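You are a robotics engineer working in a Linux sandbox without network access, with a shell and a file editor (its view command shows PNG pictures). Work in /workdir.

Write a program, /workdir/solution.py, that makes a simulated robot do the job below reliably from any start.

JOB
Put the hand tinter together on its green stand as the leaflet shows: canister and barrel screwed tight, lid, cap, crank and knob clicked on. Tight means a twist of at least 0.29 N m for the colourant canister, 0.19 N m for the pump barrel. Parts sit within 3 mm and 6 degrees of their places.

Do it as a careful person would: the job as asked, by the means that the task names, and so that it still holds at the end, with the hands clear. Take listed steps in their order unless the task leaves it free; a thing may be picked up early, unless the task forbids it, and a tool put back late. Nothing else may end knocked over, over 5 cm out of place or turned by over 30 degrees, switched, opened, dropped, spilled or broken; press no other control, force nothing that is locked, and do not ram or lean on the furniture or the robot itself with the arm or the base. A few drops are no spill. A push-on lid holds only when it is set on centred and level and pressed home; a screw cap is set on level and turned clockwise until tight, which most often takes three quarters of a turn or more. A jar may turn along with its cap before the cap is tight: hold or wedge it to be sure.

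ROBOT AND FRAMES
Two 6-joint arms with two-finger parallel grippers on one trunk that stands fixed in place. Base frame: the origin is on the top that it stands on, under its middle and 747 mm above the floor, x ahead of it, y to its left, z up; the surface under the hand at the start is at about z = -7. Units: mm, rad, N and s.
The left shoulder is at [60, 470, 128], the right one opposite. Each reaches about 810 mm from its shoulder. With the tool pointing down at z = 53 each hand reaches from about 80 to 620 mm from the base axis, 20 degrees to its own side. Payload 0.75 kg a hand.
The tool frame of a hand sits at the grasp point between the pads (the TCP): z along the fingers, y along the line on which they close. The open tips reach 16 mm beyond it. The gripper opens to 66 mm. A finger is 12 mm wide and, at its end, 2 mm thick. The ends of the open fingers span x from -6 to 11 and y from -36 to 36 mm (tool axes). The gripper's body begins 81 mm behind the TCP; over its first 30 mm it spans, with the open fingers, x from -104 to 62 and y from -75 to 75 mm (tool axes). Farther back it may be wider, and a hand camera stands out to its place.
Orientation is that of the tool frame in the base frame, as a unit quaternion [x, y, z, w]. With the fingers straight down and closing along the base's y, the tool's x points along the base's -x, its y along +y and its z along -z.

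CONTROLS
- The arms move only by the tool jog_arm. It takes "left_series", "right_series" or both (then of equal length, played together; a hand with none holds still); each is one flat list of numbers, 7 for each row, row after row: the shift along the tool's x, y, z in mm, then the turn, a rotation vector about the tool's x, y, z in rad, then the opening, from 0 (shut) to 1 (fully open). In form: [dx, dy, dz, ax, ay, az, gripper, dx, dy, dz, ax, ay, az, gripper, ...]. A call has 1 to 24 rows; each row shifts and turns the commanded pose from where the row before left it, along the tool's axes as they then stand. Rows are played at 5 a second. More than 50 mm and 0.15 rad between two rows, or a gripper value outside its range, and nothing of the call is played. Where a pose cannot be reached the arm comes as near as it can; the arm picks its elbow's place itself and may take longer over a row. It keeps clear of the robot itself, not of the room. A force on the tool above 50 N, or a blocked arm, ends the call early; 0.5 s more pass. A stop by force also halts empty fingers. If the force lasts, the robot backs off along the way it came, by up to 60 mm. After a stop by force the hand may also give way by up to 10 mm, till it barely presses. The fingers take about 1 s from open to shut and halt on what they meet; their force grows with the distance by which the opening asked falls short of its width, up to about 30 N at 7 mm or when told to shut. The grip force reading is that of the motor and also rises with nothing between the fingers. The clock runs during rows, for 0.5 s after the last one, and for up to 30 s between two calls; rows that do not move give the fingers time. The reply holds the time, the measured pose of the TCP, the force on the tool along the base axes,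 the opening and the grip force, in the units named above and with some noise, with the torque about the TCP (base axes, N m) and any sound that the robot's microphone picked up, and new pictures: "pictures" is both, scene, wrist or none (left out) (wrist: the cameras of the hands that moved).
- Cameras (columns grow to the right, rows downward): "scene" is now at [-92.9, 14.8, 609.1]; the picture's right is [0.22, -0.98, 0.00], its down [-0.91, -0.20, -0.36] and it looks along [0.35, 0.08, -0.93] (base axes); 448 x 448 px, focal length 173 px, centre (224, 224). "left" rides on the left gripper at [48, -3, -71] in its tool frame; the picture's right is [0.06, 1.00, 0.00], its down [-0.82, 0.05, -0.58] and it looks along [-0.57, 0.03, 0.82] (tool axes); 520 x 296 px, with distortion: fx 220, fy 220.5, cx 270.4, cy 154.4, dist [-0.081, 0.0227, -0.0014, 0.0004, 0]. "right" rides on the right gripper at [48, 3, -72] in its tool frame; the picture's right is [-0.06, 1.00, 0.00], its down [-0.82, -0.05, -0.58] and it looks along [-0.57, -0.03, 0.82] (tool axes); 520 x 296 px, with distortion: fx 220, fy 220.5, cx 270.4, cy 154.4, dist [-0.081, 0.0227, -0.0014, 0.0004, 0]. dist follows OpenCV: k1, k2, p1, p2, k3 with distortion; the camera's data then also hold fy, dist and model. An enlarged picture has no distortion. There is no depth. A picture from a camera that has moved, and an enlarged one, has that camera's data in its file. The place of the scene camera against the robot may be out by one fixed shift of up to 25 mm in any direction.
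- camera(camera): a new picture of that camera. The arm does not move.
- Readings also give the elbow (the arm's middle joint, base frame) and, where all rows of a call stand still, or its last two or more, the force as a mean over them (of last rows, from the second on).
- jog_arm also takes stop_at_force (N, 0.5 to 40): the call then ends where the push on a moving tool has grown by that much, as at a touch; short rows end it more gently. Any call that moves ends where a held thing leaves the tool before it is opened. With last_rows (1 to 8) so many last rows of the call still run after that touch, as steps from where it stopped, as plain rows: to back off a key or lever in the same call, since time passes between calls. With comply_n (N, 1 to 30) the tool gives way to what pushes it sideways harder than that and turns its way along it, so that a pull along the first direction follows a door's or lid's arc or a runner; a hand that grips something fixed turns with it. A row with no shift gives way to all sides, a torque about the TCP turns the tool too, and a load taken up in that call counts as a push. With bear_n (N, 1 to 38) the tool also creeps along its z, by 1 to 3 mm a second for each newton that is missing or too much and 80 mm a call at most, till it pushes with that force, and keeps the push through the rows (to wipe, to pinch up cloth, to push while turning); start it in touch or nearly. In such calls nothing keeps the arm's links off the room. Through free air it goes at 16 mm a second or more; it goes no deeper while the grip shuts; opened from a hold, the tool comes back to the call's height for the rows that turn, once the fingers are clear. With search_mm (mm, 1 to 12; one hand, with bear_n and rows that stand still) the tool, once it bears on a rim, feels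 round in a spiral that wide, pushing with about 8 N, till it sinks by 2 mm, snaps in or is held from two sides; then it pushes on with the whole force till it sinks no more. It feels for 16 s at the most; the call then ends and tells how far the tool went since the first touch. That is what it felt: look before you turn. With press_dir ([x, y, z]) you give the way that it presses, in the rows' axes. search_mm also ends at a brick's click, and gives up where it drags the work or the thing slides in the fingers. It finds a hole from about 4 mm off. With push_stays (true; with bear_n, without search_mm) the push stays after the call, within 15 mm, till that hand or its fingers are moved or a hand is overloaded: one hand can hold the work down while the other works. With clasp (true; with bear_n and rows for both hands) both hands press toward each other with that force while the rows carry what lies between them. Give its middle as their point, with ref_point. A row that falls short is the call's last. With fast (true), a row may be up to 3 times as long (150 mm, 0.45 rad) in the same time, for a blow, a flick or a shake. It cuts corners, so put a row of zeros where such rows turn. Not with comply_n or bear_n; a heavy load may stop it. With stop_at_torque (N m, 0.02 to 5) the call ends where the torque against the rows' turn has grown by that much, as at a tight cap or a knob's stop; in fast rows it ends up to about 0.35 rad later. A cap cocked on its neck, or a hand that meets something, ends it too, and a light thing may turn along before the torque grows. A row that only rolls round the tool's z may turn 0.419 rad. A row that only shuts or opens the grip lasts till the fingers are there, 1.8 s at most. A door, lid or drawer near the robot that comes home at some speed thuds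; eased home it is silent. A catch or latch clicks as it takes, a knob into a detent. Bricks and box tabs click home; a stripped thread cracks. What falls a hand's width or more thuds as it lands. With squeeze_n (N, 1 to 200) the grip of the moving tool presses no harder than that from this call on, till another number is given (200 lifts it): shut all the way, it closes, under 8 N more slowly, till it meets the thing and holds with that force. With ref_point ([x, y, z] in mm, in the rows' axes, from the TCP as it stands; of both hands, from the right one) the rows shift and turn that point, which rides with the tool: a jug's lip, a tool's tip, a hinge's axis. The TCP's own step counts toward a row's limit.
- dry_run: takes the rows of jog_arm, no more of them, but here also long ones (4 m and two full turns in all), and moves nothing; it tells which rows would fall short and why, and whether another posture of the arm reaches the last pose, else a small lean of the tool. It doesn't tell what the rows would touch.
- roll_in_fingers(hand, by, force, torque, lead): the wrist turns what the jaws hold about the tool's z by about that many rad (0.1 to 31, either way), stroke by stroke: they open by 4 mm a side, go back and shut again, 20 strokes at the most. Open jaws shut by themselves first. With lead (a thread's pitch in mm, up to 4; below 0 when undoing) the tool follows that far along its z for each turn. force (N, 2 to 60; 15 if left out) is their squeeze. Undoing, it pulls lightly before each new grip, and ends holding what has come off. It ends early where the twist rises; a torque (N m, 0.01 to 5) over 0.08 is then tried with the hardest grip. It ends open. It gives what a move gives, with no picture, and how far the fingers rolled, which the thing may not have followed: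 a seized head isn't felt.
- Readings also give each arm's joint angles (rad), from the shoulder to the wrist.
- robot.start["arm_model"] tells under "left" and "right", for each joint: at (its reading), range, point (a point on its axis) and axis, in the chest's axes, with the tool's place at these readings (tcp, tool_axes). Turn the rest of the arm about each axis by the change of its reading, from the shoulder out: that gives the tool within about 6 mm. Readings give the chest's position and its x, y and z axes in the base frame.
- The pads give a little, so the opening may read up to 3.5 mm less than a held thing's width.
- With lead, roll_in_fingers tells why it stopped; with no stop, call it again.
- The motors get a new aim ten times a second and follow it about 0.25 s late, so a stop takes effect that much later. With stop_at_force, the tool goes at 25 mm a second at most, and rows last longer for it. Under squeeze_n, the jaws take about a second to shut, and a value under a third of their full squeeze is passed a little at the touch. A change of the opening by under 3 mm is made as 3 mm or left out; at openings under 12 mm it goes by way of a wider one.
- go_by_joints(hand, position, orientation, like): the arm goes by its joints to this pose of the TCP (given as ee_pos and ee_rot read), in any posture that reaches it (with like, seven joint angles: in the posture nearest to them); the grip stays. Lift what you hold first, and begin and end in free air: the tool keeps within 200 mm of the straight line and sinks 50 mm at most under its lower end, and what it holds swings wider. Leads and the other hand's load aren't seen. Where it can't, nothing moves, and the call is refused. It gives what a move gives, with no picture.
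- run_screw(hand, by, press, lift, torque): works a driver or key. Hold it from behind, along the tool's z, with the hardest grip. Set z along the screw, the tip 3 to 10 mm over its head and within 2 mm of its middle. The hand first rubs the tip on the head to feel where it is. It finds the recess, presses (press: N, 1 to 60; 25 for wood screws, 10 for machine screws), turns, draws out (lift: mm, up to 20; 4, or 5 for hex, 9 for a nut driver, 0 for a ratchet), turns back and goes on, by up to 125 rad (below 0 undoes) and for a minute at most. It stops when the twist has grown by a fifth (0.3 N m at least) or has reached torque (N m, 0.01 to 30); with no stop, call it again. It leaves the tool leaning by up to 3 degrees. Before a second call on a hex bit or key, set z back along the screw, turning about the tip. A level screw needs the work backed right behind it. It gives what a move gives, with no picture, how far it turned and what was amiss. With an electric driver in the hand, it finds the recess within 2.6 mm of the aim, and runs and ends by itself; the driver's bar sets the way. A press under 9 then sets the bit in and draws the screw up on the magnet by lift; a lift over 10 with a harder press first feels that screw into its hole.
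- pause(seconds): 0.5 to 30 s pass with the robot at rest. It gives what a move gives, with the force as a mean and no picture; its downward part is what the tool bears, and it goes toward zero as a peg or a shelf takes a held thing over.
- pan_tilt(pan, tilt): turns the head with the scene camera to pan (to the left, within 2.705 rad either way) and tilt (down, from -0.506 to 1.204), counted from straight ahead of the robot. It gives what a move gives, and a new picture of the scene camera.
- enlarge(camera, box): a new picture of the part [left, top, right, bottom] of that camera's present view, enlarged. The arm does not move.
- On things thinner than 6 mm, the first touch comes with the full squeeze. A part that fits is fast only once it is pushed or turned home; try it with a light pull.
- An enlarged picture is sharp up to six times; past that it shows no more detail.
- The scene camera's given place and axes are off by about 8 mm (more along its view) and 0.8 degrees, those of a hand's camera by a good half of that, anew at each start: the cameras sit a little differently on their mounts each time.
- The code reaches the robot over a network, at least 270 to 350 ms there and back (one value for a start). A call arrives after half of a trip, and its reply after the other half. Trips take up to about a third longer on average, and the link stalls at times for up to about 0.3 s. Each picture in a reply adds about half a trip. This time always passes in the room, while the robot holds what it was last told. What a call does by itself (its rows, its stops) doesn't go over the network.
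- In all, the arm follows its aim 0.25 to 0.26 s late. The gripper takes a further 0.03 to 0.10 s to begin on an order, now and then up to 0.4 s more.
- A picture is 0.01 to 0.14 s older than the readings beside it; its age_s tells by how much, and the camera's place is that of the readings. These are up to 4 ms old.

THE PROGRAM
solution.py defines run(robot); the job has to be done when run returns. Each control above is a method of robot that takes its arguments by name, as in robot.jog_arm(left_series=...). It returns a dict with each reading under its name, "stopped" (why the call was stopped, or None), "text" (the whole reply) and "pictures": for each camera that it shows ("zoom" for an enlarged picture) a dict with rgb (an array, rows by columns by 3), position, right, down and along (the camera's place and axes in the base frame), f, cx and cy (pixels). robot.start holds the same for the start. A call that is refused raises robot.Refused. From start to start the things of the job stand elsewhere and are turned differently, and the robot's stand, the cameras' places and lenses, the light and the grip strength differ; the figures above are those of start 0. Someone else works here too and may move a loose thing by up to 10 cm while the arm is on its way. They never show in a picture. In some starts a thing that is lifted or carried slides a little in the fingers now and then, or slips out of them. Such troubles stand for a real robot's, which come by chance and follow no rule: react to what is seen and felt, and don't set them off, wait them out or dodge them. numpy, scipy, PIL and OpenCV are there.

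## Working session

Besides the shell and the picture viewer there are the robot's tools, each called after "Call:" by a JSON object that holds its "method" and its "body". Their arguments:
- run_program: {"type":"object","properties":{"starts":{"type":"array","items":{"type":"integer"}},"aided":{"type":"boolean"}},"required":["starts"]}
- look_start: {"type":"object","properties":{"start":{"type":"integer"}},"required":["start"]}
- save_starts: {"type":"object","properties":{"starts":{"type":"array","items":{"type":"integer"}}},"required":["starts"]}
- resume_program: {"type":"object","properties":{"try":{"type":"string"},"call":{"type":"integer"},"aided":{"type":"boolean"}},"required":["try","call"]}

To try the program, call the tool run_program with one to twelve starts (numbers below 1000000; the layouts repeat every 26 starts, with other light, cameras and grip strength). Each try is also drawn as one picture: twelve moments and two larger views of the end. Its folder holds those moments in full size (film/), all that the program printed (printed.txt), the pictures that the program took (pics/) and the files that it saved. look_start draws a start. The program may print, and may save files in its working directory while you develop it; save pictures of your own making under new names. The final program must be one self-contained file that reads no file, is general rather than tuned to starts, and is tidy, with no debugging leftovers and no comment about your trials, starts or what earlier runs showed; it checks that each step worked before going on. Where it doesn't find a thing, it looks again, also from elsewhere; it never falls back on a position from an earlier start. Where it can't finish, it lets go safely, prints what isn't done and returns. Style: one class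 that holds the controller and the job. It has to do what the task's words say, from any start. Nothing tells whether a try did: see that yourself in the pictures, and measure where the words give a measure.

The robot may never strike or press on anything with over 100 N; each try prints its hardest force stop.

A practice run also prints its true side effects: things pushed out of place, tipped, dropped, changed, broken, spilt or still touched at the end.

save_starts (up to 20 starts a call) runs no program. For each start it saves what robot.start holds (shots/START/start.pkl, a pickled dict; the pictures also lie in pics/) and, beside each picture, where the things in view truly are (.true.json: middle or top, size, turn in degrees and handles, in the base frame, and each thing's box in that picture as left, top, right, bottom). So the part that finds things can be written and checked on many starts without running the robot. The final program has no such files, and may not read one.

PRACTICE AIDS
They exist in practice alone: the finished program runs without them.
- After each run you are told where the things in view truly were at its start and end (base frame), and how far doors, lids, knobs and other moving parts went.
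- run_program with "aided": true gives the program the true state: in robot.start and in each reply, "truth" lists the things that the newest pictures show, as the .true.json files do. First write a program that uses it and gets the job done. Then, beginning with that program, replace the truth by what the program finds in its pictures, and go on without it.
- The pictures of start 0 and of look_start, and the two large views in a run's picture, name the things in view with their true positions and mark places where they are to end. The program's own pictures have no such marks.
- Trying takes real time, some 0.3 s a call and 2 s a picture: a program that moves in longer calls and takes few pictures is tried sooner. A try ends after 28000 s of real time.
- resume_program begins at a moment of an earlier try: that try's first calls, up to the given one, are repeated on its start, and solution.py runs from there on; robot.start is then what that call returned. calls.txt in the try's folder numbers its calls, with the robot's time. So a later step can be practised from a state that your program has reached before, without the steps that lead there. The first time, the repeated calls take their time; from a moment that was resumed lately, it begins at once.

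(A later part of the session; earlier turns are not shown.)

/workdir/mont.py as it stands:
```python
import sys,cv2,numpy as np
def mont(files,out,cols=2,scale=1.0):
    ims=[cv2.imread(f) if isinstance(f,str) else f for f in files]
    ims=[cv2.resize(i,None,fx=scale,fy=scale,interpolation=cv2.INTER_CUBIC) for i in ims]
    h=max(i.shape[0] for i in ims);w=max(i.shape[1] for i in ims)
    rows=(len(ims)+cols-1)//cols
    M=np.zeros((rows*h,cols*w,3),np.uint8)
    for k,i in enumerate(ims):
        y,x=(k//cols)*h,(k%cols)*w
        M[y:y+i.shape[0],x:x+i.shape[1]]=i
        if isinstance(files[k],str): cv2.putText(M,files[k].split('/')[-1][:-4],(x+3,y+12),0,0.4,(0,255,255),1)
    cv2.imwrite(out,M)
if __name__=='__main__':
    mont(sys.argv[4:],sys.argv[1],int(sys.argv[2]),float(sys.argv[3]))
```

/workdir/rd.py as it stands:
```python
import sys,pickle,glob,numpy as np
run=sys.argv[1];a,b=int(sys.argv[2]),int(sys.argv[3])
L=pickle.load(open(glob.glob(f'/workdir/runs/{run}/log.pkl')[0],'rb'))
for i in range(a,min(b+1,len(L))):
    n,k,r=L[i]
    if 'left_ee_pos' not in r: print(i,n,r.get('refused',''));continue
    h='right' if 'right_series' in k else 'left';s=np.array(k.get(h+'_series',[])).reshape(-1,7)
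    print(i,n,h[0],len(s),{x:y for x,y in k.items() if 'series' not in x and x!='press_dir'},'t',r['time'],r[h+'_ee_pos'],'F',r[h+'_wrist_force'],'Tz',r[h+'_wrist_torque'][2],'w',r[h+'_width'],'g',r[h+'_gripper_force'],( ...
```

Call:
{"method": "run_program", "body": {"starts": [5021,121,133], "aided": true}}

```text
start 5021: the program ran to its end; ended at 536 s after 226 calls; force stops 0; side effects: none; picture: runs/069_start5021/film.png
truly, at the start (base frame, mm): canister seal middle [360.0, 109.0, 0.0], turned -55.0 degrees; stirring paddle middle [327.0, -46.0, 56.0], turned -93.0 degrees; pump plunger middle [324.0, -111.0, 53.0], turned -93.0 degrees; dose collar middle [68.0, 46.0, 3.0], turned 13.0 degrees; colourant canister middle [204.0, 269.0, 24.0], turned -118.0 degrees; canister lid middle [376.0, 211.0, 4.0], turned -134.0 degrees; stirring crank middle [93.0, 152.0, 5.0], turned 17.0 degrees; pump barrel middle [43.0, -146.0, 13.0], turned -52.0 degrees; barrel cap middle [407.0, -24.0, 4.0], turned 159.0 degrees; plunger knob middle [411.0, -151.0, 9.0], turned -59.0 degrees; leaflet middle [593.0, 105.0, 128.0], turned -81.0 degrees; teal t-shirt middle [327.0, -442.0, 28.0], its own corners (two of the hem, then the upper outer ends) [[248.0, -443.0, -3.0], [320.0, -437.0, -3.0], [372.0, -542.0, -3.0], [276.0, -363.0, -3.0]], the middle of its top edge [410.0, -468.0, 1.0], 20% lying open
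truly, at the end (base frame, mm): canister seal middle [360.0, 109.0, 0.0], turned -55.0 degrees; stirring paddle middle [327.0, -46.0, 56.0], turned -93.0 degrees; pump plunger middle [232.0, 69.0, 147.0], turned -65.0 degrees; dose collar middle [68.0, 46.0, 3.0], turned 13.0 degrees; colourant canister middle [204.0, 269.0, 24.0], turned -118.0 degrees; canister lid middle [376.0, 211.0, 4.0], turned -134.0 degrees; stirring crank middle [93.0, 152.0, 5.0], turned 17.0 degrees; pump barrel middle [232.0, 69.0, 113.0], turned 172.0 degrees; barrel cap middle [407.0, -24.0, 4.0], turned 159.0 degrees; plunger knob middle [411.0, -151.0, 9.0], turned -59.0 degrees; teal t-shirt middle [327.0, -442.0, 28.0], its own corners (two of the hem, then the upper outer ends) [[248.0, -443.0, -3.0], [320.0, -437.0, -3.0], [372.0, -542.0, -3.0], [276.0, -363.0, -3.0]], the middle of its top edge [410.0, -468.0, 1.0], 20% lying open; leaflet middle [553.0, -661.0, 128.0], turned -93.0 degrees
todo 9

start 121: the program ran to its end; ended at 499 s after 224 calls; force stops 0; side effects: none; picture: runs/069_start121/film.png
truly, at the start (base frame, mm): canister seal middle [382.0, 116.0, 2.0], turned 66.0 degrees; stirring paddle middle [336.0, -8.0, 58.0], turned -96.0 degrees; pump plunger middle [330.0, -73.0, 55.0], turned -96.0 degrees; dose collar middle [375.0, 52.0, 5.0], turned 158.0 degrees; colourant canister middle [495.0, 444.0, 26.0], turned 120.0 degrees; canister lid middle [378.0, 400.0, 6.0], turned -30.0 degrees; stirring crank middle [159.0, 358.0, 7.0], turned 51.0 degrees; pump barrel middle [245.0, -39.0, 15.0], turned -120.0 degrees; barrel cap middle [234.0, 290.0, 6.0], turned -158.0 degrees; plunger knob middle [134.0, 154.0, 11.0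], turned 66.0 degrees; leaflet middle [619.0, 36.0, 130.0], turned -96.0 degrees; teal t-shirt middle [315.0, -403.0, 30.0], its own corners (two of the hem, then the upper outer ends) [[236.0, -400.0, -1.0], [309.0, -399.0, -1.0], [355.0, -506.0, -1.0], [268.0, -322.0, -1.0]], the middle of its top edge [396.0, -434.0, 3.0], 20% lying open
truly, at the end (base frame, mm): canister seal middle [382.0, 116.0, 2.0], turned 66.0 degrees; stirring paddle middle [336.0, -8.0, 58.0], turned -96.0 degrees; pump plunger middle [247.0, 112.0, 149.0], turned -54.0 degrees; dose collar middle [375.0, 52.0, 5.0], turned 158.0 degrees; colourant canister middle [495.0, 444.0, 26.0], turned 120.0 degrees; canister lid middle [378.0, 400.0, 6.0], turned -30.0 degrees; stirring crank middle [159.0, 358.0, 7.0], turned 51.0 degrees; pump barrel middle [248.0, 111.0, 115.0], turned 24.0 degrees; barrel cap middle [234.0, 290.0, 6.0], turned -158.0 degrees; plunger knob middle [134.0, 154.0, 11.0], turned 66.0 degrees; teal t-shirt middle [315.0, -403.0, 30.0], its own corners (two of the hem, then the upper outer ends) [[236.0, -400.0, -1.0], [309.0, -399.0, -1.0], [355.0, -506.0, -1.0], [268.0, -322.0, -1.0]], the middle of its top edge [396.0, -434.0, 3.0], 20% lying open; leaflet middle [529.0, -635.0, 130.0], turned -96.0 degrees
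todo 9

start 133: the program ran to its end; ended at 575 s after 257 calls; force stops 0; side effects: none; picture: runs/069_start133/film.png
truly, at the start (base frame, mm): canister seal middle [360.0, 109.0, 0.0], turned -55.0 degrees; stirring paddle middle [327.0, -46.0, 56.0], turned -93.0 degrees; pump plunger middle [324.0, -111.0, 53.0], turned -93.0 degrees; dose collar middle [68.0, 46.0, 3.0], turned 13.0 degrees; colourant canister middle [203.0, 269.0, 24.0], turned -118.0 degrees; canister lid middle [376.0, 211.0, 4.0], turned -134.0 degrees; stirring crank middle [93.0, 152.0, 5.0], turned 17.0 degrees; pump barrel middle [43.0, -145.0, 13.0], turned -52.0 degrees; barrel cap middle [407.0, -24.0, 4.0], turned 159.0 degrees; plunger knob middle [411.0, -151.0, 9.0], turned -59.0 degrees; leaflet middle [593.0, 105.0, 128.0], turned -81.0 degrees
truly, at the end (base frame, mm): canister seal middle [360.0, 109.0, 0.0], turned -55.0 degrees; stirring paddle middle [327.0, -46.0, 56.0], turned -93.0 degrees; pump valve middle [140.0, 94.0, 8.0], turned -151.0 degrees; pump plunger middle [231.0, 69.0, 147.0], turned -62.0 degrees; dose collar middle [68.0, 46.0, 3.0], turned 13.0 degrees; colourant canister middle [203.0, 269.0, 24.0], turned -118.0 degrees; canister lid middle [376.0, 211.0, 4.0], turned -134.0 degrees; stirring crank middle [93.0, 152.0, 5.0], turned 17.0 degrees; pump barrel middle [232.0, 69.0, 113.0], turned 176.0 degrees; barrel cap middle [407.0, -24.0, 4.0], turned 159.0 degrees; plunger knob middle [411.0, -151.0, 9.0], turned -59.0 degrees; teal t-shirt middle [327.0, -442.0, 28.0], its own corners (two of the hem, then the upper outer ends) [[248.0, -443.0, -3.0], [320.0, -437.0, -3.0], [372.0, -542.0, -3.0], [276.0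, -363.0, -3.0]], the middle of its top edge [410.0, -468.0, 1.0], 20% lying open; leaflet middle [553.0, -661.0, 128.0], turned -93.0 degrees
todo 9
```

```bash
cd /workdir; cp good_067.py solution.py; for r in $(ls -d runs/069_*); do echo == $r; awk '/STEP plunger/{p=1} p' $r/trace.txt | sed 's/  */ /g' | cut -c1-230 | head -60; done
```

```text
== runs/069_start121
 133 t336 STEP plunger 384s
 139 t346 look plunger r1.34 moved [-0.1 1.5 0. ] tilt 0 sunk 4.0
 143 t350 look plunger r1.27 moved [-0.1 -0.3 0. ] tilt 0 sunk 4.0
 154 t366 take left score 7.1 slant 15 site 82 w 10.8 [335.8 -72.1 97.4]
 158 t373 load r1.00 sh0.94 [0.3 0.2 0. ] [-0.1 -0.4 0.1]
 158 t373 base s0.83 sh0.29 [-0.3 -0.3 -0.1]
 161 t378 settle 0 [ 0.3 -0.3 -5.4] [ 0.3 -0.3 -5.4] land [45.2 -0.1]
 169 t389 lower 8 [ 45.9 0.6 162.1] ok F [-0.7, -0.2, 5.1]
 175 t398 load r0.78 sh0.93 [-0.6 0.1 -0.2] [-0.1 1.1 0.1]
 185 t424 drive 87.9 9:256/8 12:255/14 15:254/15 18:252/17 21:246/19 21:239/20 21:230/19 21:220/19 21:212/20 21:205/20 21:199/20 21:192/19 21:191/23 24:188/25 27:182/26
 190 t431 base s0.86 sh0.55 [-0.4 -0.4 0.1]
 190 t431 inspect False r0.99 s0.75 sh1.00 [ 0.2 -1.6 53.3] [-0.5 -0.2 0.9] T [ 0. -6.] yaw43 tilt1 foot147
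 193 t436 base s0.70 sh0.48 [-0.1 -0.2 0.1]
 193 t436 inspect False r1.06 s0.82 sh1.00 [ 0.7 -0.1 49.8] [-0. -0.1 0.1] T [ 1. -6.] yaw43 tilt1 foot147
 201 t450 settle 2 [-1.9 -1. -4.6] [ 0.9 -1.1 -4.9] land [45.8 -0.3]
 221 t487 base s0.86 sh0.75 [-0.2 -0.1 -0.1]
 221 t487 inspect True r1.00 s0.70 sh1.00 [-0.1 -0.1 0.6] [ 1.5 0.2 -0.8] T [ 1. -6.] yaw42 tilt1 foot97
 224 t498 END ['seal', 'canister', 'paddle', 'lid', 'crank', 'valve', 'cap', 'collar', 'knob'] 595s cpu 52 mem 225
== runs/069_start133
 175 t435 STEP plunger 508s
 181 t444 look plunger r1.28 moved [-0.5 0.6 0.1] tilt 0 sunk 4.0
 185 t448 look plunger r1.12 moved [-1.8 0.6 0. ] tilt 0 sunk 4.0
 194 t462 take left score 4.2 slant 40 site 82 w 10.9 [ 318.4 -112.5 91.9]
 197 t467 load r0.98 sh0.67 [0. 0.6 2.6] [-0.1 0.7 0.3]
 197 t467 base s0.00 sh0.00 [0. 0. 0.]
 203 t475 settle 3 [ 0. 1.1 -7. ] [-0.5 -0.5 -3.5] land [44.7 0.5]
 207 t480 lower 4 [ 45.5 0.8 161. ] ok F [-1.8, 2.5, 7.2]
 215 t492 load r0.83 sh0.72 [-7.1 -0.4 -6.4] [-0.1 3.8 0.2]
 217 t496 load r0.89 sh0.76 [-5.4 -0.1 -5.2] [-0. -0.6 0.2]
 217 t496 drive 157.5 9:252/11 12:252/12 15:252/14 18:250/18 21:249/21 24:247/24 27:241/24 27:233/25
 222 t503 base s0.67 sh0.08 [-0.2 -0.2 0.3]
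 222 t503 inspect False r1.06 s0.77 sh0.95 [ 0.3 -1. 65.1] [-4.8 -1.1 -0.5] T [-2. -3.] yaw30 tilt1 foot159
 225 t509 base s0.83 sh0.71 [ 0.2 0. -0.2]
 225 t509 inspect False r1.02 s0.73 sh1.00 [ 0.6 1.7 64.7] [ 2.9 -0.5 -0. ] T [-2. -3.] yaw30 tilt1 foot159
 232 t522 settle 2 [ 0.1 0.7 -4.2] [ 0.4 -0.6 -4.2] land [45.2 -3.3]
 254 t563 base s0.89 sh0.76 [0.4 0.3 0. ]
 254 t563 inspect True r1.11 s0.76 sh1.00 [0.2 0. 0.2] [-0.1 -0.1 0. ] T [-3. -4.] yaw31 tilt0 foot100
 257 t574 END ['seal', 'canister', 'paddle', 'lid', 'crank', 'valve', 'cap', 'collar', 'knob'] 695s cpu 93 mem 248
== runs/069_start5021
 172 t437 STEP plunger 507s
 177 t445 look plunger r1.16 moved [-1.6 0.5 0. ] tilt 0 sunk 4.0
 181 t449 look plunger r1.16 moved [-0.3 0.4 0. ] tilt 0 sunk 4.0
 190 t464 take left score 4.2 slant 40 site 82 w 10.8 [ 320. -112.3 92.4]
 193 t469 load r1.01 sh0.67 [-0.5 0.4 1.1] [ 0.1 0.3 -0.3]
 193 t469 base s0.00 sh0.00 [0. 0. 0.]
 198 t476 settle 2 [-0.2 0.4 -6.3] [-0.2 -0.9 -5.6] land [44.6 0.3]
 204 t484 lower 6 [ 45.8 0.3 162.2] ok F [-1.7, 0.7, 7.2]
 213 t499 load r1.00 sh0.70 [-0.8 -0.6 0.1] [-0.1 -1.5 0.3]
 218 t513 drive 85.1 9:254/10 12:253/12 15:252/16 18:251/18 21:250/22 24:249/26 27:248/25 30:238/26 30:225/26 30:210/25 30:196/27 30:186/28 30:177/32
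 223 t524 base s0.77 sh0.33 [-0.3 0.1 -0. ]
 223 t524 inspect True r0.89 s0.71 sh0.88 [-0.5 0.1 0.4] [0. 0.2 0.1] T [-3. -3.] yaw28 tilt0 foot99
 226 t536 END ['seal', 'canister', 'paddle', 'lid', 'crank', 'valve', 'cap', 'collar', 'knob'] 629s cpu 87 mem 249
```

```bash
cd /workdir; ./py rd.py 069_start133 228 252 | sed "s/'press_dir': \[[^]]*\]//" | cut -c1-150; grep -v -E 'dry_run' runs/067_start5021/calls.txt | awk '{printf "%s:%.1f%s ", $1, $2-p, substr($4,1,1); p=$2} END{print ""}' | tr ' ' '\n' | awk -F: '$1>560 && $1<1000' | tr '\n' ' ' | fold -w 200
```

```text
228 jog_arm l 5 {'stop_at_force': 22.0} t 518.0 [235.3, 78.3, 290.2] F [3.0, -6.6, 2.9] Tz -0.07 w 22.2 g 0.0 
229 jog_arm l 2 {'stop_at_force': 22.0} t 519.2 [233.9, 77.6, 283.2] F [2.8, -5.0, 2.5] Tz -0.05 w 22.2 g 0.0 
230 jog_arm l 2 {'stop_at_force': 22.0} t 520.4 [234.1, 77.0, 277.0] F [2.4, -6.7, 3.1] Tz -0.01 w 22.2 g 0.0 
231 jog_arm l 1 {} t 521.4 [234.2, 79.4, 277.1] F [0.5, -1.1, 0.0] Tz 0.04 w 22.2 g 0.2 
232 jog_arm l 1 {} t 522.4 [233.8, 78.2, 277.0] F [0.4, -1.2, -0.1] Tz -0.01 w 22.2 g 0.1 
233 jog_arm l 2 {} t 523.6 [234.8, 76.6, 271.6] F [-1.5, 2.5, -0.5] Tz 0.05 w 22.2 g 0.1 
234 jog_arm l 1 {'squeeze_n': 200} t 524.8 [235.4, 76.0, 271.5] F [-1.6, 1.0, 0.7] Tz 0.02 w 6.6 g 33.0 
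235 jog_arm l 7 {'bear_n': 10} t 527.0 [235.5, 76.5, 271.0] F [-0.4, -1.7, 10.6] Tz 0.06 w 6.6 g 33.1 
236 jog_arm l 7 {'bear_n': 14} t 529.3 [236.0, 76.9, 270.8] F [0.7, -4.1, 18.4] Tz -0.03 w 6.6 g 32.7 
237 jog_arm l 7 {'bear_n': 18} t 531.5 [238.8, 79.5, 264.2] F [1.3, -2.8, 20.2] Tz -0.01 w 7.0 g 33.1 
238 jog_arm l 7 {'bear_n': 18} t 533.7 [238.9, 79.0, 264.0] F [1.4, -3.0, 25.0] Tz 0.01 w 7.0 g 32.9 
239 jog_arm l 7 {'bear_n': 22} t 535.9 [239.0, 78.2, 261.5] F [0.4, -3.0, 25.3] Tz -0.02 w 7.0 g 32.4 
240 jog_arm l 7 {'bear_n': 26} t 538.1 [238.3, 77.2, 252.1] F [0.9, -3.0, 25.0] Tz 0.06 w 7.0 g 32.6 
241 jog_arm l 7 {'bear_n': 26} t 540.3 [238.3, 77.2, 241.7] F [2.1, -3.6, 25.9] Tz 0.04 w 7.0 g 32.7 
242 jog_arm l 7 {'bear_n': 26} t 542.5 [238.0, 77.2, 231.7] F [2.4, -3.6, 25.0] Tz 0.05 w 7.0 g 33.1 
243 jog_arm l 7 {'bear_n': 26} t 544.7 [237.7, 77.7, 223.2] F [1.7, -4.7, 25.1] Tz -0.02 w 7.0 g 32.8 
244 jog_arm l 7 {'bear_n': 26} t 546.9 [237.7, 77.9, 214.0] F [2.9, -4.2, 25.3] Tz 0.0 w 7.0 g 33.2 
245 jog_arm l 7 {'bear_n': 26} t 549.1 [237.7, 77.7, 206.0] F [3.2, -3.9, 26.9] Tz -0.02 w 7.0 g 32.8 
246 jog_arm l 7 {'bear_n': 26} t 551.3 [237.6, 77.7, 205.9] F [2.4, -4.0, 29.9] Tz -0.01 w 7.0 g 33.0 
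247 jog_arm l 7 {'bear_n': 30} t 553.5 [237.5, 76.4, 206.0] F [2.7, -3.0, 33.9] Tz 0.05 w 7.0 g 33.4 
248 jog_arm l 7 {'bear_n': 34} t 555.7 [237.6, 76.4, 206.0] F [2.2, -4.2, 39.5] Tz -0.05 w 7.0 g 33.2 
249 jog_arm l 7 {'bear_n': 38} t 557.9 [237.7, 76.3, 206.0] F [2.9, -4.4, 46.3] Tz -0.03 w 7.0 g 32.9 
250 go_by_joints l 0 {'hand': 'left', 'position': [238.31207766627597, 76.05043386348056, 216.7770302394548], 'like': [1.15540812496254, 0.24159031388
251 jog_arm l 1 {} t 560.0 [237.8, 76.3, 205.9] F [1.6, -4.2, 0.0] Tz 0.0 w 7.0 g 33.1 
252 jog_arm l 1 {} t 561.2 [238.9, 77.4, 207.9] F [1.1, -2.9, -0.8] Tz -0.05 w 21.8 g 0.0 
561:1.1j 562:1.4j 563:2.2j 564:1.2j 565:1.5j 566:1.1j 567:1.3j 568:2.3j 569:1.2j 570:1.5j 571:1.1j 572:1.3j 573:2.0j 574:1.3j 575:1.7j 576:1.1j 577:1.4j 578:2.2j 579:1.2j 580:1.6j 581:1.1j 582:1.4j 58
3:2.1j 584:1.3j 585:1.5j 586:1.0j 587:1.3j 588:2.0j 589:1.3j 590:1.5j 591:1.3j 592:2.1j 593:1.3j 594:1.5j 595:1.0j 596:1.3j 597:2.1j 598:1.3j 599:1.5j 600:1.1j 601:1.4j 602:2.1j 603:1.3j 604:1.4j 605:
1.1j 606:1.2j 607:2.1j 608:1.3j 609:1.4j 610:1.1j 611:1.3j 612:2.1j 613:1.2j 614:1.5j 615:1.3j 616:2.1j 617:1.2j 618:1.5j 619:1.3j 620:2.1j 621:1.3j 622:1.4j 623:1.1j 624:1.2j 625:3.1j 626:1.3j 627:1.
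4j 628:1.2j 629:1.5j 630:3.5j 631:1.2j 632:1.4j 633:1.3j 634:1.7j 635:1.3j 636:1.1g 637:1.1j 638:1.0j 639:1.5j 640:1.7j 641:1.2j 642:2.1j 643:0.4e 646:2.8j 647:5.5j 648:0.3e 651:3.7j 652:0.4e 655:4.1j
 656:1.6j 657:1.6j 658:1.4j 659:1.2j 660:1.5j 661:4.0j 662:3.4j 663:2.2j 664:0.3e 665:2.9j 666:1.2j 667:1.3j 668:1.0j 669:1.3j 670:1.3j 671:1.2j 672:1.3j 673:1.3j 674:1.2j 675:1.9j 676:1.9j 677:1.8j 6
78:1.9j 679:2.0j 680:1.9j 681:1.9j 682:0.4e 683:2.5g 684:1.2j 685:1.1j 686:1.1j 687:1.1j 688:1.0j 689:1.1j 690:1.1j 691:1.1j 692:1.1j 693:1.0j 694:1.3j 695:1.3j 696:1.8j 697:1.1g 698:1.4j 699:1.2j 700
:1.0j 701:1.0j 702:1.1j 703:1.1j 704:1.0j 705:1.1j 706:1.2j 707:1.3j 708:1.2j 709:1.3j 710:1.2j 711:1.3j 712:1.5j 713:1.2j 714:1.5j 715:1.8j 716:1.1g 717:1.3j 718:1.2j 719:1.1j 720:1.0j 721:1.1j 722:1
.3j 723:1.2j 724:1.3j 725:1.3j 726:1.3j 727:1.2j 728:1.3j 729:1.5j 730:1.9j 731:1.1g 732:1.2j 733:1.2j 734:1.0j 735:1.1j 736:1.2j 737:1.3j 738:1.2j 739:1.9j 740:1.1g 741:1.3j 742:1.2j 743:1.0j 744:1.1
j 745:1.2j 746:1.3j 747:1.2j 748:1.3j 749:1.4j 750:1.9j 751:1.1g 752:1.3j 753:2.2j 754:1.3j 755:0.4e 756:2.8j 757:1.4j 758:1.5j 759:1.0j 760:1.4j 761:1.3j 762:1.3j 763:1.2j 764:1.9j 765:1.9j 766:1.9j 
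767:1.9j 768:1.8j 769:1.9j 770:1.8j 771:0.4e 772:3.5j 773:1.9j 774:0.3e 775:2.6g 776:1.0j 777:1.3j 778:2.3j 779:0.3e 780:4.2j 781:1.8j 782:2.1j 783:1.7j 784:0.4e 785:3.2j 786:2.7j 787:2.2j 788:2.1j 78
9:1.8j 790:1.4j 791:1.1j 792:1.1j 793:1.0j 794:1.1j 795:1.2j 796:1.1j 797:1.0j 798:1.1j 799:1.1j 800:1.3j 801:1.4j 802:2.3j 803:2.3j 804:2.3j 805:2.3j 806:2.2j 807:2.3j 808:2.3j 809:2.2j 810:2.3j 811:
2.2j 812:1.2g 813:1.0j 814:1.5j 815:2.1j 816:0.3e 817:4.0j 818:3.6j 819:0.4e 820:2.7j 821:2.4j 822:5.8j 823:3.6j 824:2.1j 825:0.4e 826:3.9j 827:1.1j 828:2.4j 829:2.3j 830:0.3e 833:4.4j 834:2.4j 835:2.
3j 836:0.4e 839:3.3j 840:0.4e 843:3.9j 844:1.8j 845:1.7j 846:1.0j 847:1.3j 848:1.3j 849:1.4j 850:3.1j 851:1.3j 852:1.1g 853:2.2j 854:0.3e 855:3.5j 856:3.6j 857:1.9j 858:0.4e 861:4.5j 862:2.9j 863:2.5j
 864:0.4e 867:3.4j 868:1.7j 869:1.6j 870:1.2j 871:2.3j 872:3.0j 873:5.8j 874:1.1j 875:1.9j 876:0.4e 877:2.6j 878:2.2j 879:5.1j 880:0.3e 883:4.6j 884:1.9j 885:0.3e 888:3.9j 889:0.4e 892:3.9j 893:1.5j 8
94:1.7j 895:1.3j 896:1.2j 897:1.5j 898:2.9j 899:2.9j 900:0.4e 901:4.0j 902:2.1j 903:4.3j 904:1.3j 905:1.3j 906:1.4j 907:1.1j 908:1.6j 909:2.3j 910:2.2j 911:4.5j 912:4.1j 913:2.8j 914:1.5j 915:0.4e 918
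:4.5j 919:2.5j 920:2.5j 921:0.3e 924:4.0j 925:0.4e 928:4.0j 929:1.7j 930:1.2j 931:1.5j 932:1.3j 933:1.4j 934:3.7j 935:2.8j 936:2.3j 937:0.4e 938:3.0j 939:1.3j 940:1.3j 941:1.1j 942:1.1j 943:1.1j 944:1
.1j 945:1.1j 946:1.1j 947:1.2j 948:1.0j 949:1.1j 950:1.3j 951:1.3j 952:1.2j 953:2.0j 954:1.0g 955:1.3j 956:1.1j 957:1.2j 958:1.3j 959:2.0j 960:1.2g 961:1.2j 962:1.1j 963:1.1j 964:1.1j 965:1.2j 966:1.3
j 967:1.2j 968:1.3j 969:1.3j 970:1.3j 971:1.3j 972:1.4j 973:1.5j 974:1.3j 975:1.5j 976:1.9j 977:1.1g 978:1.3j 979:1.2j 980:1.0j 981:1.1j 982:1.0j 983:1.4j 984:1.3j 985:1.2j 986:1.3j 987:1.8j 988:1.1g 
989:1.3j 990:1.0j 991:1.3j 992:1.3j 993:1.3j 994:1.9j 995:1.1g 996:1.2j 997:1.1j 998:1.2j 999:1.0j 
```

```bash
cd /workdir; ls runs/067_start5021/pics | grep png | tr '\n' ' ' | fold -w 200 | tail -12; grep -c enlarge runs/067_start5021/calls.txt; grep enlarge runs/067_start5021/calls.txt | awk '{printf "%d:%s ", NR, $1}' | fold -w 200
```

```text
000_left.png 000_right.png 000_scene.png 004_scene.png 005_scene.png 006_scene.png 007_scene.png 008_zoom.png 009_zoom.png 010_zoom.png 011_zoom.png 012_zoom.png 013_zoom.png 017_zoom.png 021_zoom.png
 028_zoom.png 032_zoom.png 037_zoom.png 040_zoom.png 044_zoom.png 047_zoom.png 053_zoom.png 057_zoom.png 061_zoom.png 065_zoom.png 068_zoom.png 070_zoom.png 073_zoom.png 077_zoom.png 079_zoom.png 089_
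zoom.png 094_zoom.png 1075_zoom.png 107_zoom.png 1138_zoom.png 1157_zoom.png 1159_zoom.png 1164_zoom.png 1168_zoom.png 1192_zoom.png 1199_zoom.png 1204_zoom.png 1210_zoom.png 1221_zoom.png 1239_zoom.p
ng 1247_zoom.png 1255_zoom.png 1288_zoom.png 1293_zoom.png 1297_zoom.png 129_zoom.png 1310_zoom.png 1335_zoom.png 1354_zoom.png 1358_zoom.png 136_zoom.png 1373_zoom.png 140_zoom.png 1411_zoom.png 1419
_zoom.png 1423_zoom.png 1436_zoom.png 144_zoom.png 1455_zoom.png 1459_zoom.png 1472_zoom.png 1487_zoom.png 1511_zoom.png 1515_zoom.png 1518_zoom.png 1521_zoom.png 158_zoom.png 176_zoom.png 219_zoom.pn
g 225_zoom.png 229_zoom.png 242_zoom.png 286_zoom.png 292_zoom.png 296_zoom.png 309_zoom.png 334_zoom.png 353_zoom.png 358_zoom.png 372_zoom.png 389_zoom.png 393_zoom.png 407_zoom.png 441_zoom.png 461
_zoom.png 465_zoom.png 478_zoom.png 491_zoom.png 496_zoom.png 507_zoom.png 511_zoom.png 526_zoom.png 546_zoom.png 550_zoom.png 562_zoom.png 585_zoom.png 696_zoom.png 701_zoom.png 705_zoom.png 717_zoom
.png 736_zoom.png 810_zoom.png 826_zoom.png 829_zoom.png 834_zoom.png 840_zoom.png 872_zoom.png 875_zoom.png 882_zoom.png 887_zoom.png 893_zoom.png 897_zoom.png 911_zoom.png 915_zoom.png 921_zoom.png 
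934_zoom.png 938_zoom.png 943_zoom.png 947_zoom.png 958_zoom.png 974_zoom.png 980_zoom.png 984_zoom.png 996_zoom.png 122
1:7 2:8 3:9 4:10 5:11 6:12 7:15 8:18 9:23 10:26 11:29 12:31 13:34 14:36 15:40 16:43 17:46 18:49 19:51 20:53 21:55 22:58 23:60 24:68 25:72 26:84 27:104 28:110 29:114 30:118 31:130 32:147 33:186 34:191 
35:195 36:207 37:249 38:255 39:259 40:271 41:295 42:313 43:317 44:330 45:347 46:351 47:364 48:397 49:416 50:420 51:432 52:445 53:450 54:460 55:464 56:478 57:497 58:501 59:513 60:535 61:643 62:648 63:6
52 64:664 65:682 66:755 67:771 68:774 69:779 70:784 71:816 72:819 73:825 74:830 75:836 76:840 77:854 78:858 79:864 80:876 81:880 82:885 83:889 84:900 85:915 86:921 87:925 88:937 89:1015 90:1077 91:109
6 92:1098 93:1103 94:1107 95:1130 96:1137 97:1142 98:1148 99:1159 100:1176 101:1184 102:1192 103:1224 104:1229 105:1233 106:1246 107:1271 108:1290 109:1294 110:1308 111:1346 112:1354 113:1358 114:1370
 115:1389 116:1393 117:1406 118:1421 119:1444 120:1448 121:1451 122:1454 
```

```bash
cd /workdir; P=runs/067_start5021/pics; python3 mont.py /tmp/m.png 4 0.55 $P/810_zoom.png $P/826_zoom.png $P/829_zoom.png $P/834_zoom.png $P/840_zoom.png $P/872_zoom.png $P/875_zoom.png $P/882_zoom.png $P/1164_zoom.png $P/1168_zoom.png $P/1192_zoom.png $P/1199_zoom.png; grep -v -E 'dry_run' runs/067_start5021/calls.txt | awk '{printf "%s:%.1f%s ", $1, $2-p, substr($4,1,1); p=$2} END{print ""}' | tr ' ' '\n' | awk -F: '$1>1075 && $1<1235' | tr '\n' ' ' | fold -w 200
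```

```text
1076:1.2j 1077:0.5e 1078:2.6j 1079:1.5j 1080:1.2j 1081:1.1j 1082:1.1j 1083:1.1j 1084:1.1j 1085:1.1j 1086:1.3j 1087:1.3j 1088:1.2j 1089:1.3j 1090:1.9j 1091:1.9j 1092:1.8j 1093:1.9j 1094:1.8j 1095:1.9j 
1096:0.3e 1097:3.3j 1098:0.4e 1099:2.6g 1100:1.1j 1101:1.2j 1102:2.3j 1103:0.4e 1104:4.2j 1105:1.8j 1106:3.1j 1107:0.4e 1108:3.6j 1109:2.1j 1110:1.7j 1111:1.5j 1112:1.5j 1113:1.1j 1114:1.1j 1115:1.2j 
1116:1.3j 1117:1.4j 1118:2.4j 1119:2.2j 1120:2.3j 1121:2.2j 1122:2.3j 1123:2.3j 1124:2.3j 1125:2.3j 1126:1.1g 1127:1.1j 1128:1.2j 1129:2.0j 1130:0.4e 1131:4.1j 1132:2.2j 1133:2.4j 1134:2.5j 1135:3.1j 
1136:1.7j 1137:0.3e 1138:4.0j 1139:1.1j 1140:4.0j 1141:4.5j 1142:0.4e 1145:4.4j 1146:3.2j 1147:2.7j 1148:0.4e 1151:3.5j 1152:1.6j 1153:1.7j 1154:1.2j 1155:1.4j 1156:1.3j 1157:2.9j 1158:1.8j 1159:0.4e 
1160:3.0j 1161:1.1j 1162:1.2j 1163:1.1j 1164:1.1j 1165:1.0j 1166:1.3j 1167:1.2j 1168:1.3j 1169:1.3j 1170:1.8j 1171:1.9j 1172:1.9j 1173:1.8j 1174:1.9j 1175:1.8j 1176:0.4e 1177:4.2j 1178:2.5j 1179:2.5j 
1180:1.1g 1181:1.1j 1182:1.3j 1183:2.2j 1184:0.4e 1185:3.7j 1186:2.1j 1187:2.9j 1188:5.7j 1189:1.5j 1190:3.0j 1191:1.8j 1192:0.4e 1193:3.2j 1194:3.5j 1195:1.9j 1196:1.5j 1197:1.4j 1198:1.2j 1199:1.1j 
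1200:1.1j 1201:1.1j 1202:1.0j 1203:1.1j 1204:1.3j 1205:1.4j 1206:2.3j 1207:2.3j 1208:2.2j 1209:2.2j 1210:2.4j 1211:2.2j 1212:2.3j 1213:2.3j 1214:2.2j 1215:2.3j 1216:2.2j 1217:2.3j 1218:2.3j 1219:2.3j 
1220:1.2g 1221:1.1j 1222:1.5j 1223:2.1j 1224:0.3e 1227:4.0j 1228:3.1j 1229:0.4e 1232:3.5j 1233:0.4e 
```

View /tmp/m.png

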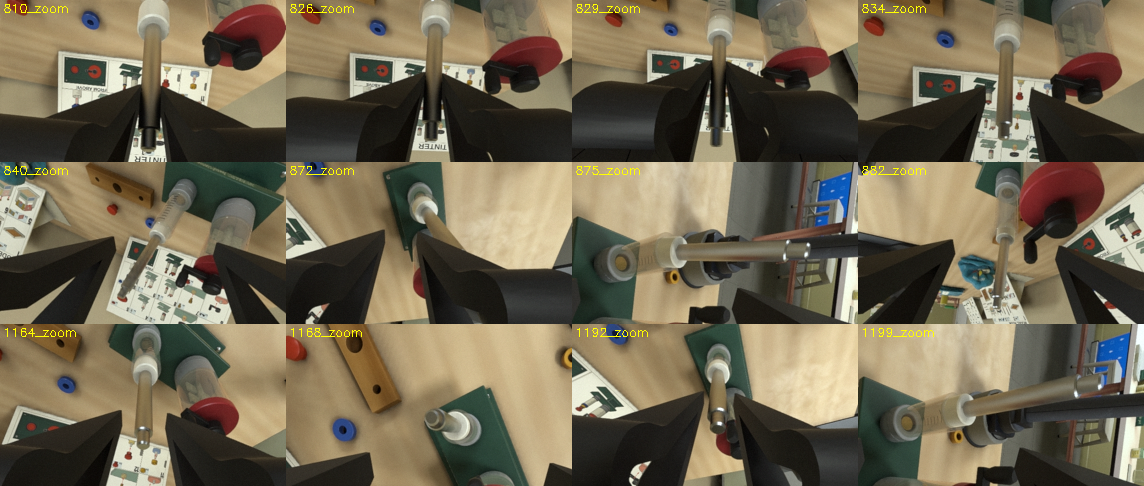

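```bash
cd /workdir; cat > jam1.py <<'E'
import numpy as np
from scipy.spatial.transform import Rotation as R
np.set_printoptions(precision=1,suppress=True)
def show(tag,r):
    T=R.from_quat(r['left_ee_rot']).as_matrix()
    print(tag,r['left_ee_pos'],'z',np.degrees(T[:2,2]),'F',r['left_wrist_force'],r['left_wrist_torque'],'w',r['left_width'],(r['stopped'] or '')[:50])
    return T
def truth(r):
    for t in r.get('truth',[]):
        if t['name'] in('pump plunger','pump barrel'): print('  ',t['name'],t['centre'],t['tilt'],t['foot_top_z'])
def run(robot):
    r=robot.jog_arm(left_series=[0]*7,pictures='both');T=show('start',r);truth(r);print('y',T[:,1])
    for f,d in [(30,(0,0)),(30,(2,0)),(30,(-2,2)),(30,(-2,-2)),(30,(2,-2)),(30,(0,2))]:
        v=T.T@np.r_[d,0]/3
        r=robot.jog_arm(left_series=[*v,0,0,0,0]*3+[0]*28,bear_n=f,press_dir=(-T[2]).tolist());T=show(f'{f} {d}',r)
    truth(robot.jog_arm(left_series=[0]*7,pictures='both'))
E
cp jam1.py solution.py
```

```text
(no output)
```

Call:
{"method": "resume_program", "body": {"try": "067_start5021", "call": 811, "aided": true}}

```text
start 5021: the program ran to its end; ended at 1466 s after 8 calls; force stops 0; side effects: tinter plunger is still touched; picture: runs/070_start5021/film.png
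truly, at the start (base frame, mm): canister seal middle [360.0, 109.0, 0.0], turned -55.0 degrees; stirring paddle middle [327.0, -46.0, 56.0], turned -93.0 degrees; pump plunger middle [324.0, -111.0, 53.0], turned -93.0 degrees; dose collar middle [68.0, 46.0, 3.0], turned 13.0 degrees; colourant canister middle [204.0, 269.0, 24.0], turned -118.0 degrees; canister lid middle [376.0, 211.0, 4.0], turned -134.0 degrees; stirring crank middle [93.0, 152.0, 5.0], turned 17.0 degrees; pump barrel middle [43.0, -146.0, 13.0], turned -52.0 degrees; barrel cap middle [407.0, -24.0, 4.0], turned 159.0 degrees; plunger knob middle [411.0, -151.0, 9.0], turned -59.0 degrees; leaflet middle [593.0, 105.0, 128.0], turned -81.0 degrees; teal t-shirt middle [327.0, -442.0, 28.0], its own corners (two of the hem, then the upper outer ends) [[248.0, -443.0, -3.0], [320.0, -437.0, -3.0], [372.0, -542.0, -3.0], [276.0, -363.0, -3.0]], the middle of its top edge [410.0, -468.0, 1.0], 20% lying open
truly, at the end (base frame, mm): stirring paddle middle [236.0, 153.0, 147.0], turned -89.0 degrees; pump valve middle [232.0, 69.0, 79.0], turned -51.0 degrees; pump plunger middle [224.0, 73.0, 204.0], turned -47.0 degrees; dose collar middle [68.0, 46.0, 3.0], turned 13.0 degrees; colourant canister middle [236.0, 154.0, 126.0], turned -139.0 degrees; canister lid middle [236.0, 154.0, 181.0], turned -134.0 degrees; stirring crank middle [235.0, 138.0, 206.0], turned -92.0 degrees; pump barrel middle [232.0, 69.0, 113.0], turned -69.0 degrees; barrel cap middle [407.0, -24.0, 4.0], turned 159.0 degrees; plunger knob middle [411.0, -151.0, 9.0], turned -59.0 degrees; teal t-shirt middle [327.0, -442.0, 28.0], its own corners (two of the hem, then the upper outer ends) [[248.0, -443.0,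 -3.0], [320.0, -437.0, -3.0], [372.0, -542.0, -3.0], [276.0, -363.0, -3.0]], the middle of its top edge [410.0, -468.0, 1.0], 20% lying open; leaflet middle [593.0, 105.0, 128.0], turned -81.0 degrees; leaflet middle [553.0, -661.0, 128.0], turned -93.0 degrees
start [245.0, 75.0, 202.9] z [0.9 1.1] F [10.4, -12.9, 43.1] [0.03, 1.39, 0.04] w 0.0 
   pump plunger [224.0, 72.0, 204.0] 11 [149.0, 259.0]
   pump barrel [232.0, 69.0, 113.0] 0 [66.0, 161.0]
y [-0.9  0.4 -0. ]
30 (0, 0) [245.5, 75.9, 203.0] z [0.9 1.5] F [10.9, -13.5, 34.0] [0.3, 1.28, 0.18] w 0.0 
30 (2, 0) [245.5, 75.9, 203.0] z [0.9 1.7] F [8.4, -8.6, 33.2] [0.09, 1.06, 0.2] w 0.0 
30 (-2, 2) [245.6, 76.1, 203.0] z [0.8 1.6] F [10.2, -13.0, 30.2] [0.02, 1.04, 0.22] w 0.0 
30 (-2, -2) [245.6, 76.2, 203.0] z [0.8 1.6] F [10.2, -11.3, 34.6] [0.03, 1.11, 0.14] w 0.0 
30 (2, -2) [245.6, 76.3, 203.0] z [0.8 1.9] F [8.7, -10.2, 33.0] [0.33, 1.09, 0.15] w 0.0 
30 (0, 2) [245.6, 76.3, 203.0] z [0.8 1.9] F [8.4, -9.4, 32.7] [-0.03, 0.98, 0.16] w 0.0 
   pump plunger [224.0, 73.0, 204.0] 11 [149.0, 259.0]
   pump barrel [232.0, 69.0, 113.0] 0 [66.0, 161.0]
```

```bash
cd /workdir; cp good_067.py solution.py; ls -d runs/07*; ls runs/070*/pics | tail
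```

```text
runs/070_start5021
871_left.json
871_left.png
871_scene.json
871_scene.png
878_left.json
878_left.png
878_scene.json
878_scene.png
```

```bash
cd /workdir; cmp solution.py good_067.py; python3 mont.py /tmp/m.png 2 1 runs/070_start5021/pics/871_left.png runs/067_start5021/pics/872_zoom.png; grep -n "'plunger'" sol.py | cut -c1-220; grep -n "^PAD_X\|^TIP\|PAD_X, TIP\|^PADS" sol.py | head
```

```text
201:RACK_PLACES = {'paddle': shift(-65, 0, 4), 'plunger': shift(0, 0, 4)}
220:    'plunger': [turned('white', (10.5, 0), (11.5, 1), (11.5, 14)), turned('steel', (6, 14), (6, 96)),
257:          'plunger': kind_of([turned('white', (1, 0), (11, 16), (11, 16.2)), *SHAPES['plunger'][1:]], 'white', 18, 0.6, 0)}
258:RACK_KINDS = {names: rack_with(*names) for names in (('paddle', 'plunger'), ('plunger',), ('paddle',))}
267:    'plunger': kind_of(SHAPES['plunger'], 'white', 20, 0.7, 0, 93.8, step=5),
291:    step_of('plunger', PUMP_X, 'stand barrel', 165, 163.2, 98, 98, tips=22),
296:SOFT, STIFF = {'seal'}, {'plunger'}
832:    'plunger': [(12, 82, 4), (12, 80, 2), (12, 50, 3), (23, 7, 3)],
867:             'paddle': [(90, 0, 78)], 'barrel': [(92.6,)], 'plunger': [(93.8,)], 'knob': [(70,), (90,)]}.get(name, [(90,)])
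745:TIP, PAD_X, WIDEST = 16.0, 3.5, 66.0
746:PADS, CAMERA = np.array([PAD_X, 0, 11]), np.array([48, 0, -72, 1])
```

View /tmp/m.png

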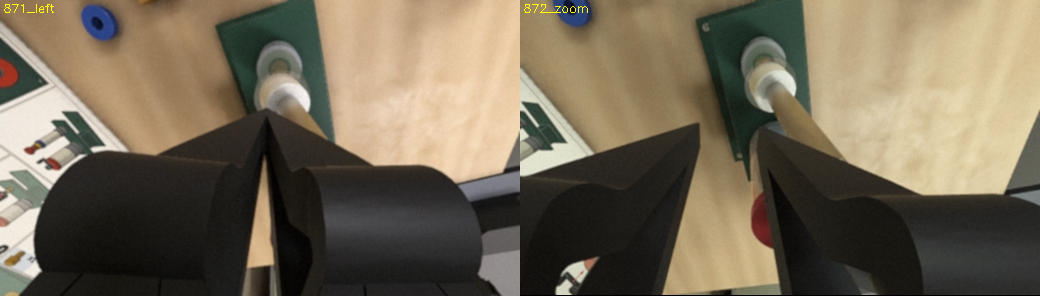

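```bash
cd /workdir; grep -n 'def refine' -A48 sol.py | cut -c1-170; grep -n 'def look_at(' -A16 sol.py | cut -c1-170; grep -n 'def misplacements' -A12 sol.py; sed -n 220,222p sol.py; grep -h -E 'drive .* (24|27|30):[0-9]+/[0-9]+ .*' runs/0[56]*/trace.txt -l | while read f; do echo $f $(grep -E 'drive' $f | tail -1 | sed 's/.*drive//' | cut -c1-130); done | grep -E '(21:[0-9/]+ 21:|24:[0-9/]+ 24:|27:[0-9/]+ 27:|30:[0-9/]+ 30:)'
```

```text
410:def refine(view, thing, others, spread, reach):
411-    """Fit a body's outline to the edges in a view.
412-
413-    spread is how far each of the six freedoms may be off, reach how far (mm) the edges may be
414-    from where the present pose puts them. A seventh freedom takes up how blur swells an outline.
415-    The fit's support is the share of its outline that lies on edges; in all_round, every direction
416-    of the outline counts alike, so that the ends of a long thing weigh as much as its sides.
417-    """
418-    pivot, change, pose = apply(thing.pose, middle_of(thing.solids)), np.zeros(7), thing.pose
419-    scale = pixels_per_mm(view, pivot)
420-    prior = np.diag(1 / np.square([*spread, max(0.12, 0.3 / scale)]))
421-    for share in (1, 0.7, 0.45, 0.25, 0.12, 0):
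422-        seen = outline(view, body(thing.solids, pose), others)
423-        if len(seen.points) < 8:
424-            return Record(solids=thing.solids, pose=thing.pose, support=0.0, all_round=0.0, shown=0.0)
425-        normals, width = seen.normals, max(2.5, 0.5 * scale, share * reach * scale)
426-        pixels = project(view, apply(pose, seen.points))
427-        offset, strength = find_edges(view, pixels, normals, width)
428-        seen.targets = pixels + offset[:, None] * normals
429-        for _ in range(3):
430-            world = apply(pose, seen.points)
431-            pixels = project(view, world)
432-            error = ((seen.targets - pixels) * normals).sum(1) - change[6] * scale
433-            by_shift = np.stack([((project(view, world + 0.01 * a) - pixels) * normals).sum(1) for a in (X, Y, Z)], 1) / 0.01
434-            rate = np.c_[by_shift, np.cross(world - pivot - change[:3], by_shift), np.full(len(world), scale)]
435-            seen.weight = np.minimum(strength / 6, 1) / (1 + (error / (0.3 * width)) ** 2) ** 2
436-            weight = seen.weight * min(1, (10 + 30 * share) / len(world)) / (0.25 * width) ** 2
437-            change = change + np.linalg.solve(prior + rate.T @ (rate * weight[:, None]),
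438-                                              rate.T @ (error * weight) - prior @ change)
439-            pose = nudged(thing.pose, pivot, change[:6])
440-    agree = seen.agree = np.clip(strength / 3 - 0.4, 0, 1) * np.exp(-(error / (0.45 * width)) ** 2)
441-    crowd = 2 + np.exp(12 * (normals @ normals.T - 1)).sum(1)
442-    return Record(solids=thing.solids, pose=pose, support=agree.mean(), all_round=np.average(agree, weights=1 / crowd),
443-                  shown=seen.shown, edges=Record(f=view.f, centre=view.centre, **vars(seen)))
444-
445-
446-LOOK_ALIKE = [(('brass', 'yellow'), ('brass', 'yellow', 'wood', 'steel')), (('red',), ('wood',)),
447-              (('grey', 'white'), ('grey', 'white', 'black', 'clear', 'steel'))]
448-PAPER = np.array([1.08, 1.04, 1.0])  # the red, green and blue of white paper in a balanced picture
449-LEDGES = [STAND[0], STAND[2], RACK[0], SHAPES['lid'][1]]  # flat tops on which a part may come to lie
450-
451-
452-def ramp(value, low, high):
453-    return np.clip((value - low) / (high - low), 0, 1)
454-
455-
456-def paint(view, bodies, shade):
457-    """A picture of the bodies, each solid filled with shade(solid), the nearest on top."""
458-    canvas = np.zeros(view.size[::-1], np.uint8)
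1219:    def look_at(self, side, points):
1220-        """A hand camera's view, enlarged as far as it still holds some points."""
1221-        lens = Record(pose=self.tool(side) @ self.mount(side), **vars(HAND_LENS))
1222-        pixels = np.clip(project(lens, points), 0, lens.size)
1223-        half = np.clip((np.ptp(pixels, axis=0) / lens.size).max(), 0.2, 1) * lens.size / 2
1224-        middle = np.clip((pixels.min(0) + pixels.max(0)) / 2, half, lens.size - half)
1225-        return self.view_of(self.shoot(side, np.r_[middle - half, middle + half]))
1226-
1227-    def look(self, side, centre, radius):
1228-        across = (self.tool(side) @ self.mount(side))[:3, :2].T
1229-        return self.look_at(side, centre + 1.1 * radius * np.r_[across, -across])
1230-
1231-    def shoot_table(self, wide=False):
1232-        """A sharp picture from the head of the middle of the table, or of all of it."""
1233-        lefts, tops = (range(0, 349, 87), (95, 182, 269)) if wide else ((50, 140, 230), (122, 212))
1234-        tiles = [self.shoot('scene', (x, y, x + 100, y + 100)).picture for x in lefts for y in tops]
1235-        return self.shot_of('scene', stitch(tiles))
299:def misplacements(step):
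300-    """Poses in which a part may be left leaning or cocked on its place."""
301-    if step.height < 50:
302-        cases = [(4, step.caught + 2), *product((22, 45), (step.entry - 5, step.caught - 3))]
303-    else:
304-        cases = [(2.5, step.rest), (3, step.caught - 10), (3, step.caught), (8, step.caught), (14, step.caught - 3)]
305-    return [turn(Z, way) @ shift(2.5 * (step.height < 50), 0, foot) @ turn(Y, lean * DEG) @ turn(Z, -way)
306-            for lean, foot in cases for way in np.arange(0, 360, 24 if lean * step.height > 1200 else 45) * DEG]
307-
308-# ---------------------------------------------------------------- pictures
309-
310-def given_pose(picture):
311-    """The camera's pose as the robot states it."""
    'plunger': [turned('white', (10.5, 0), (11.5, 1), (11.5, 14)), turned('steel', (6, 14), (6, 96)),
                turned('steel', (4, 96), (4, 105), (3, 106))],
    'cap': [turned('blue', (10, 0), (11.5, 1.5), (11.5, 7)), turned('blue', (16, 7), (17, 8), (17, 16.3), (16, 17.3))],
runs/050_start55/trace.txt 97.3 9:250/11 12:250/13 15:249/14 18:248/20 21:247/21 24:246/23 27:241/25 27:230/24 27:219/24 27:208/24 27:197/25 27:188/26 27:18
runs/051_start85/trace.txt 87.1 9:254/12 12:252/14 15:251/17 18:250/19 21:248/20 24:244/23 27:228/24 27:213/23 27:198/23 27:185/26 27:178/24
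runs/051_start88/trace.txt 97.5 9:247/10 12:247/14 15:246/16 18:245/20 21:244/24 24:242/26 27:236/26 27:226/26 27:215/25 27:206/26 27:196/26 27:189/27 27:18
runs/054_start42/trace.txt 93.7 9:250/10 12:249/13 15:248/16 18:245/18 21:240/18 24:229/18 24:211/19 24:195/19 24:185/24 24:182/25 27:172/24
runs/054_start45/trace.txt 87.5 9:255/11 12:255/14 15:254/15 18:253/19 21:252/23 24:249/24 27:241/24 27:228/23 27:216/25 27:202/24 27:191/22 27:181/24
runs/054_start75/trace.txt 98.2 9:249/10 12:248/11 15:248/15 18:247/18 21:245/22 24:244/23 27:242/28 30:237/28 30:225/28 30:216/29 30:208/29 30:197/29 30:18
runs/057_start106/trace.txt 88.3 9:250/13 12:250/14 15:249/16 18:248/18 21:246/22 24:241/22 27:223/21 27:207/22 27:190/22 27:177/25
runs/059_start121/trace.txt 158.6 9:254/11 12:252/14 15:251/17 18:251/19 21:248/20 24:237/20 24:228/20
runs/059_start124/trace.txt 89.9 9:250/9 12:246/11 15:237/11 15:221/12 15:207/10 15:196/11 15:191/14 15:191/16 18:191/20 21:191/23 24:190/26 27:183/26 27:176
runs/060_start133/trace.txt 162.1 9:252/11 12:251/12 15:250/16 18:249/18 21:248/21 24:242/22 24:233/21
runs/060_start136/trace.txt 90.5 9:246/10 12:245/13 15:243/15 18:240/17 21:232/17 21:218/17 21:206/17 21:193/17 21:185/24 21:184/23 24:183/25 27:176/27 27:16
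runs/066_start138/trace.txt 99.4 9:246/10 12:246/13 15:245/16 18:244/18 21:240/20 24:234/21 24:220/20 24:207/21 24:194/20 24:184/26 24:184/26 27:184/29
runs/066_start145/trace.txt 91.6 9:250/8 12:249/14 15:248/15 18:247/20 21:246/20 24:245/26 27:239/25 27:230/25 27:219/26 27:210/25 27:202/25 27:194/26 27:187
runs/066_start147/trace.txt 93.2 9:253/12 12:252/14 15:251/17 18:250/20 21:250/21 24:245/23 27:235/23 27:216/21 27:200/21 27:188/28 27:185/27
runs/069_start121/trace.txt 87.9 9:256/8 12:255/14 15:254/15 18:252/17 21:246/19 21:239/20 21:230/19 21:220/19 21:212/20 21:205/20 21:199/20 21:192/19 21:191
runs/069_start133/trace.txt 157.5 9:252/11 12:252/12 15:252/14 18:250/18 21:249/21 24:247/24 27:241/24 27:233/25
runs/069_start5021/trace.txt 85.1 9:254/10 12:253/12 15:252/16 18:251/18 21:250/22 24:249/26 27:248/25 30:238/26 30:225/26 30:210/25 30:196/27 30:186/28 30:17
```

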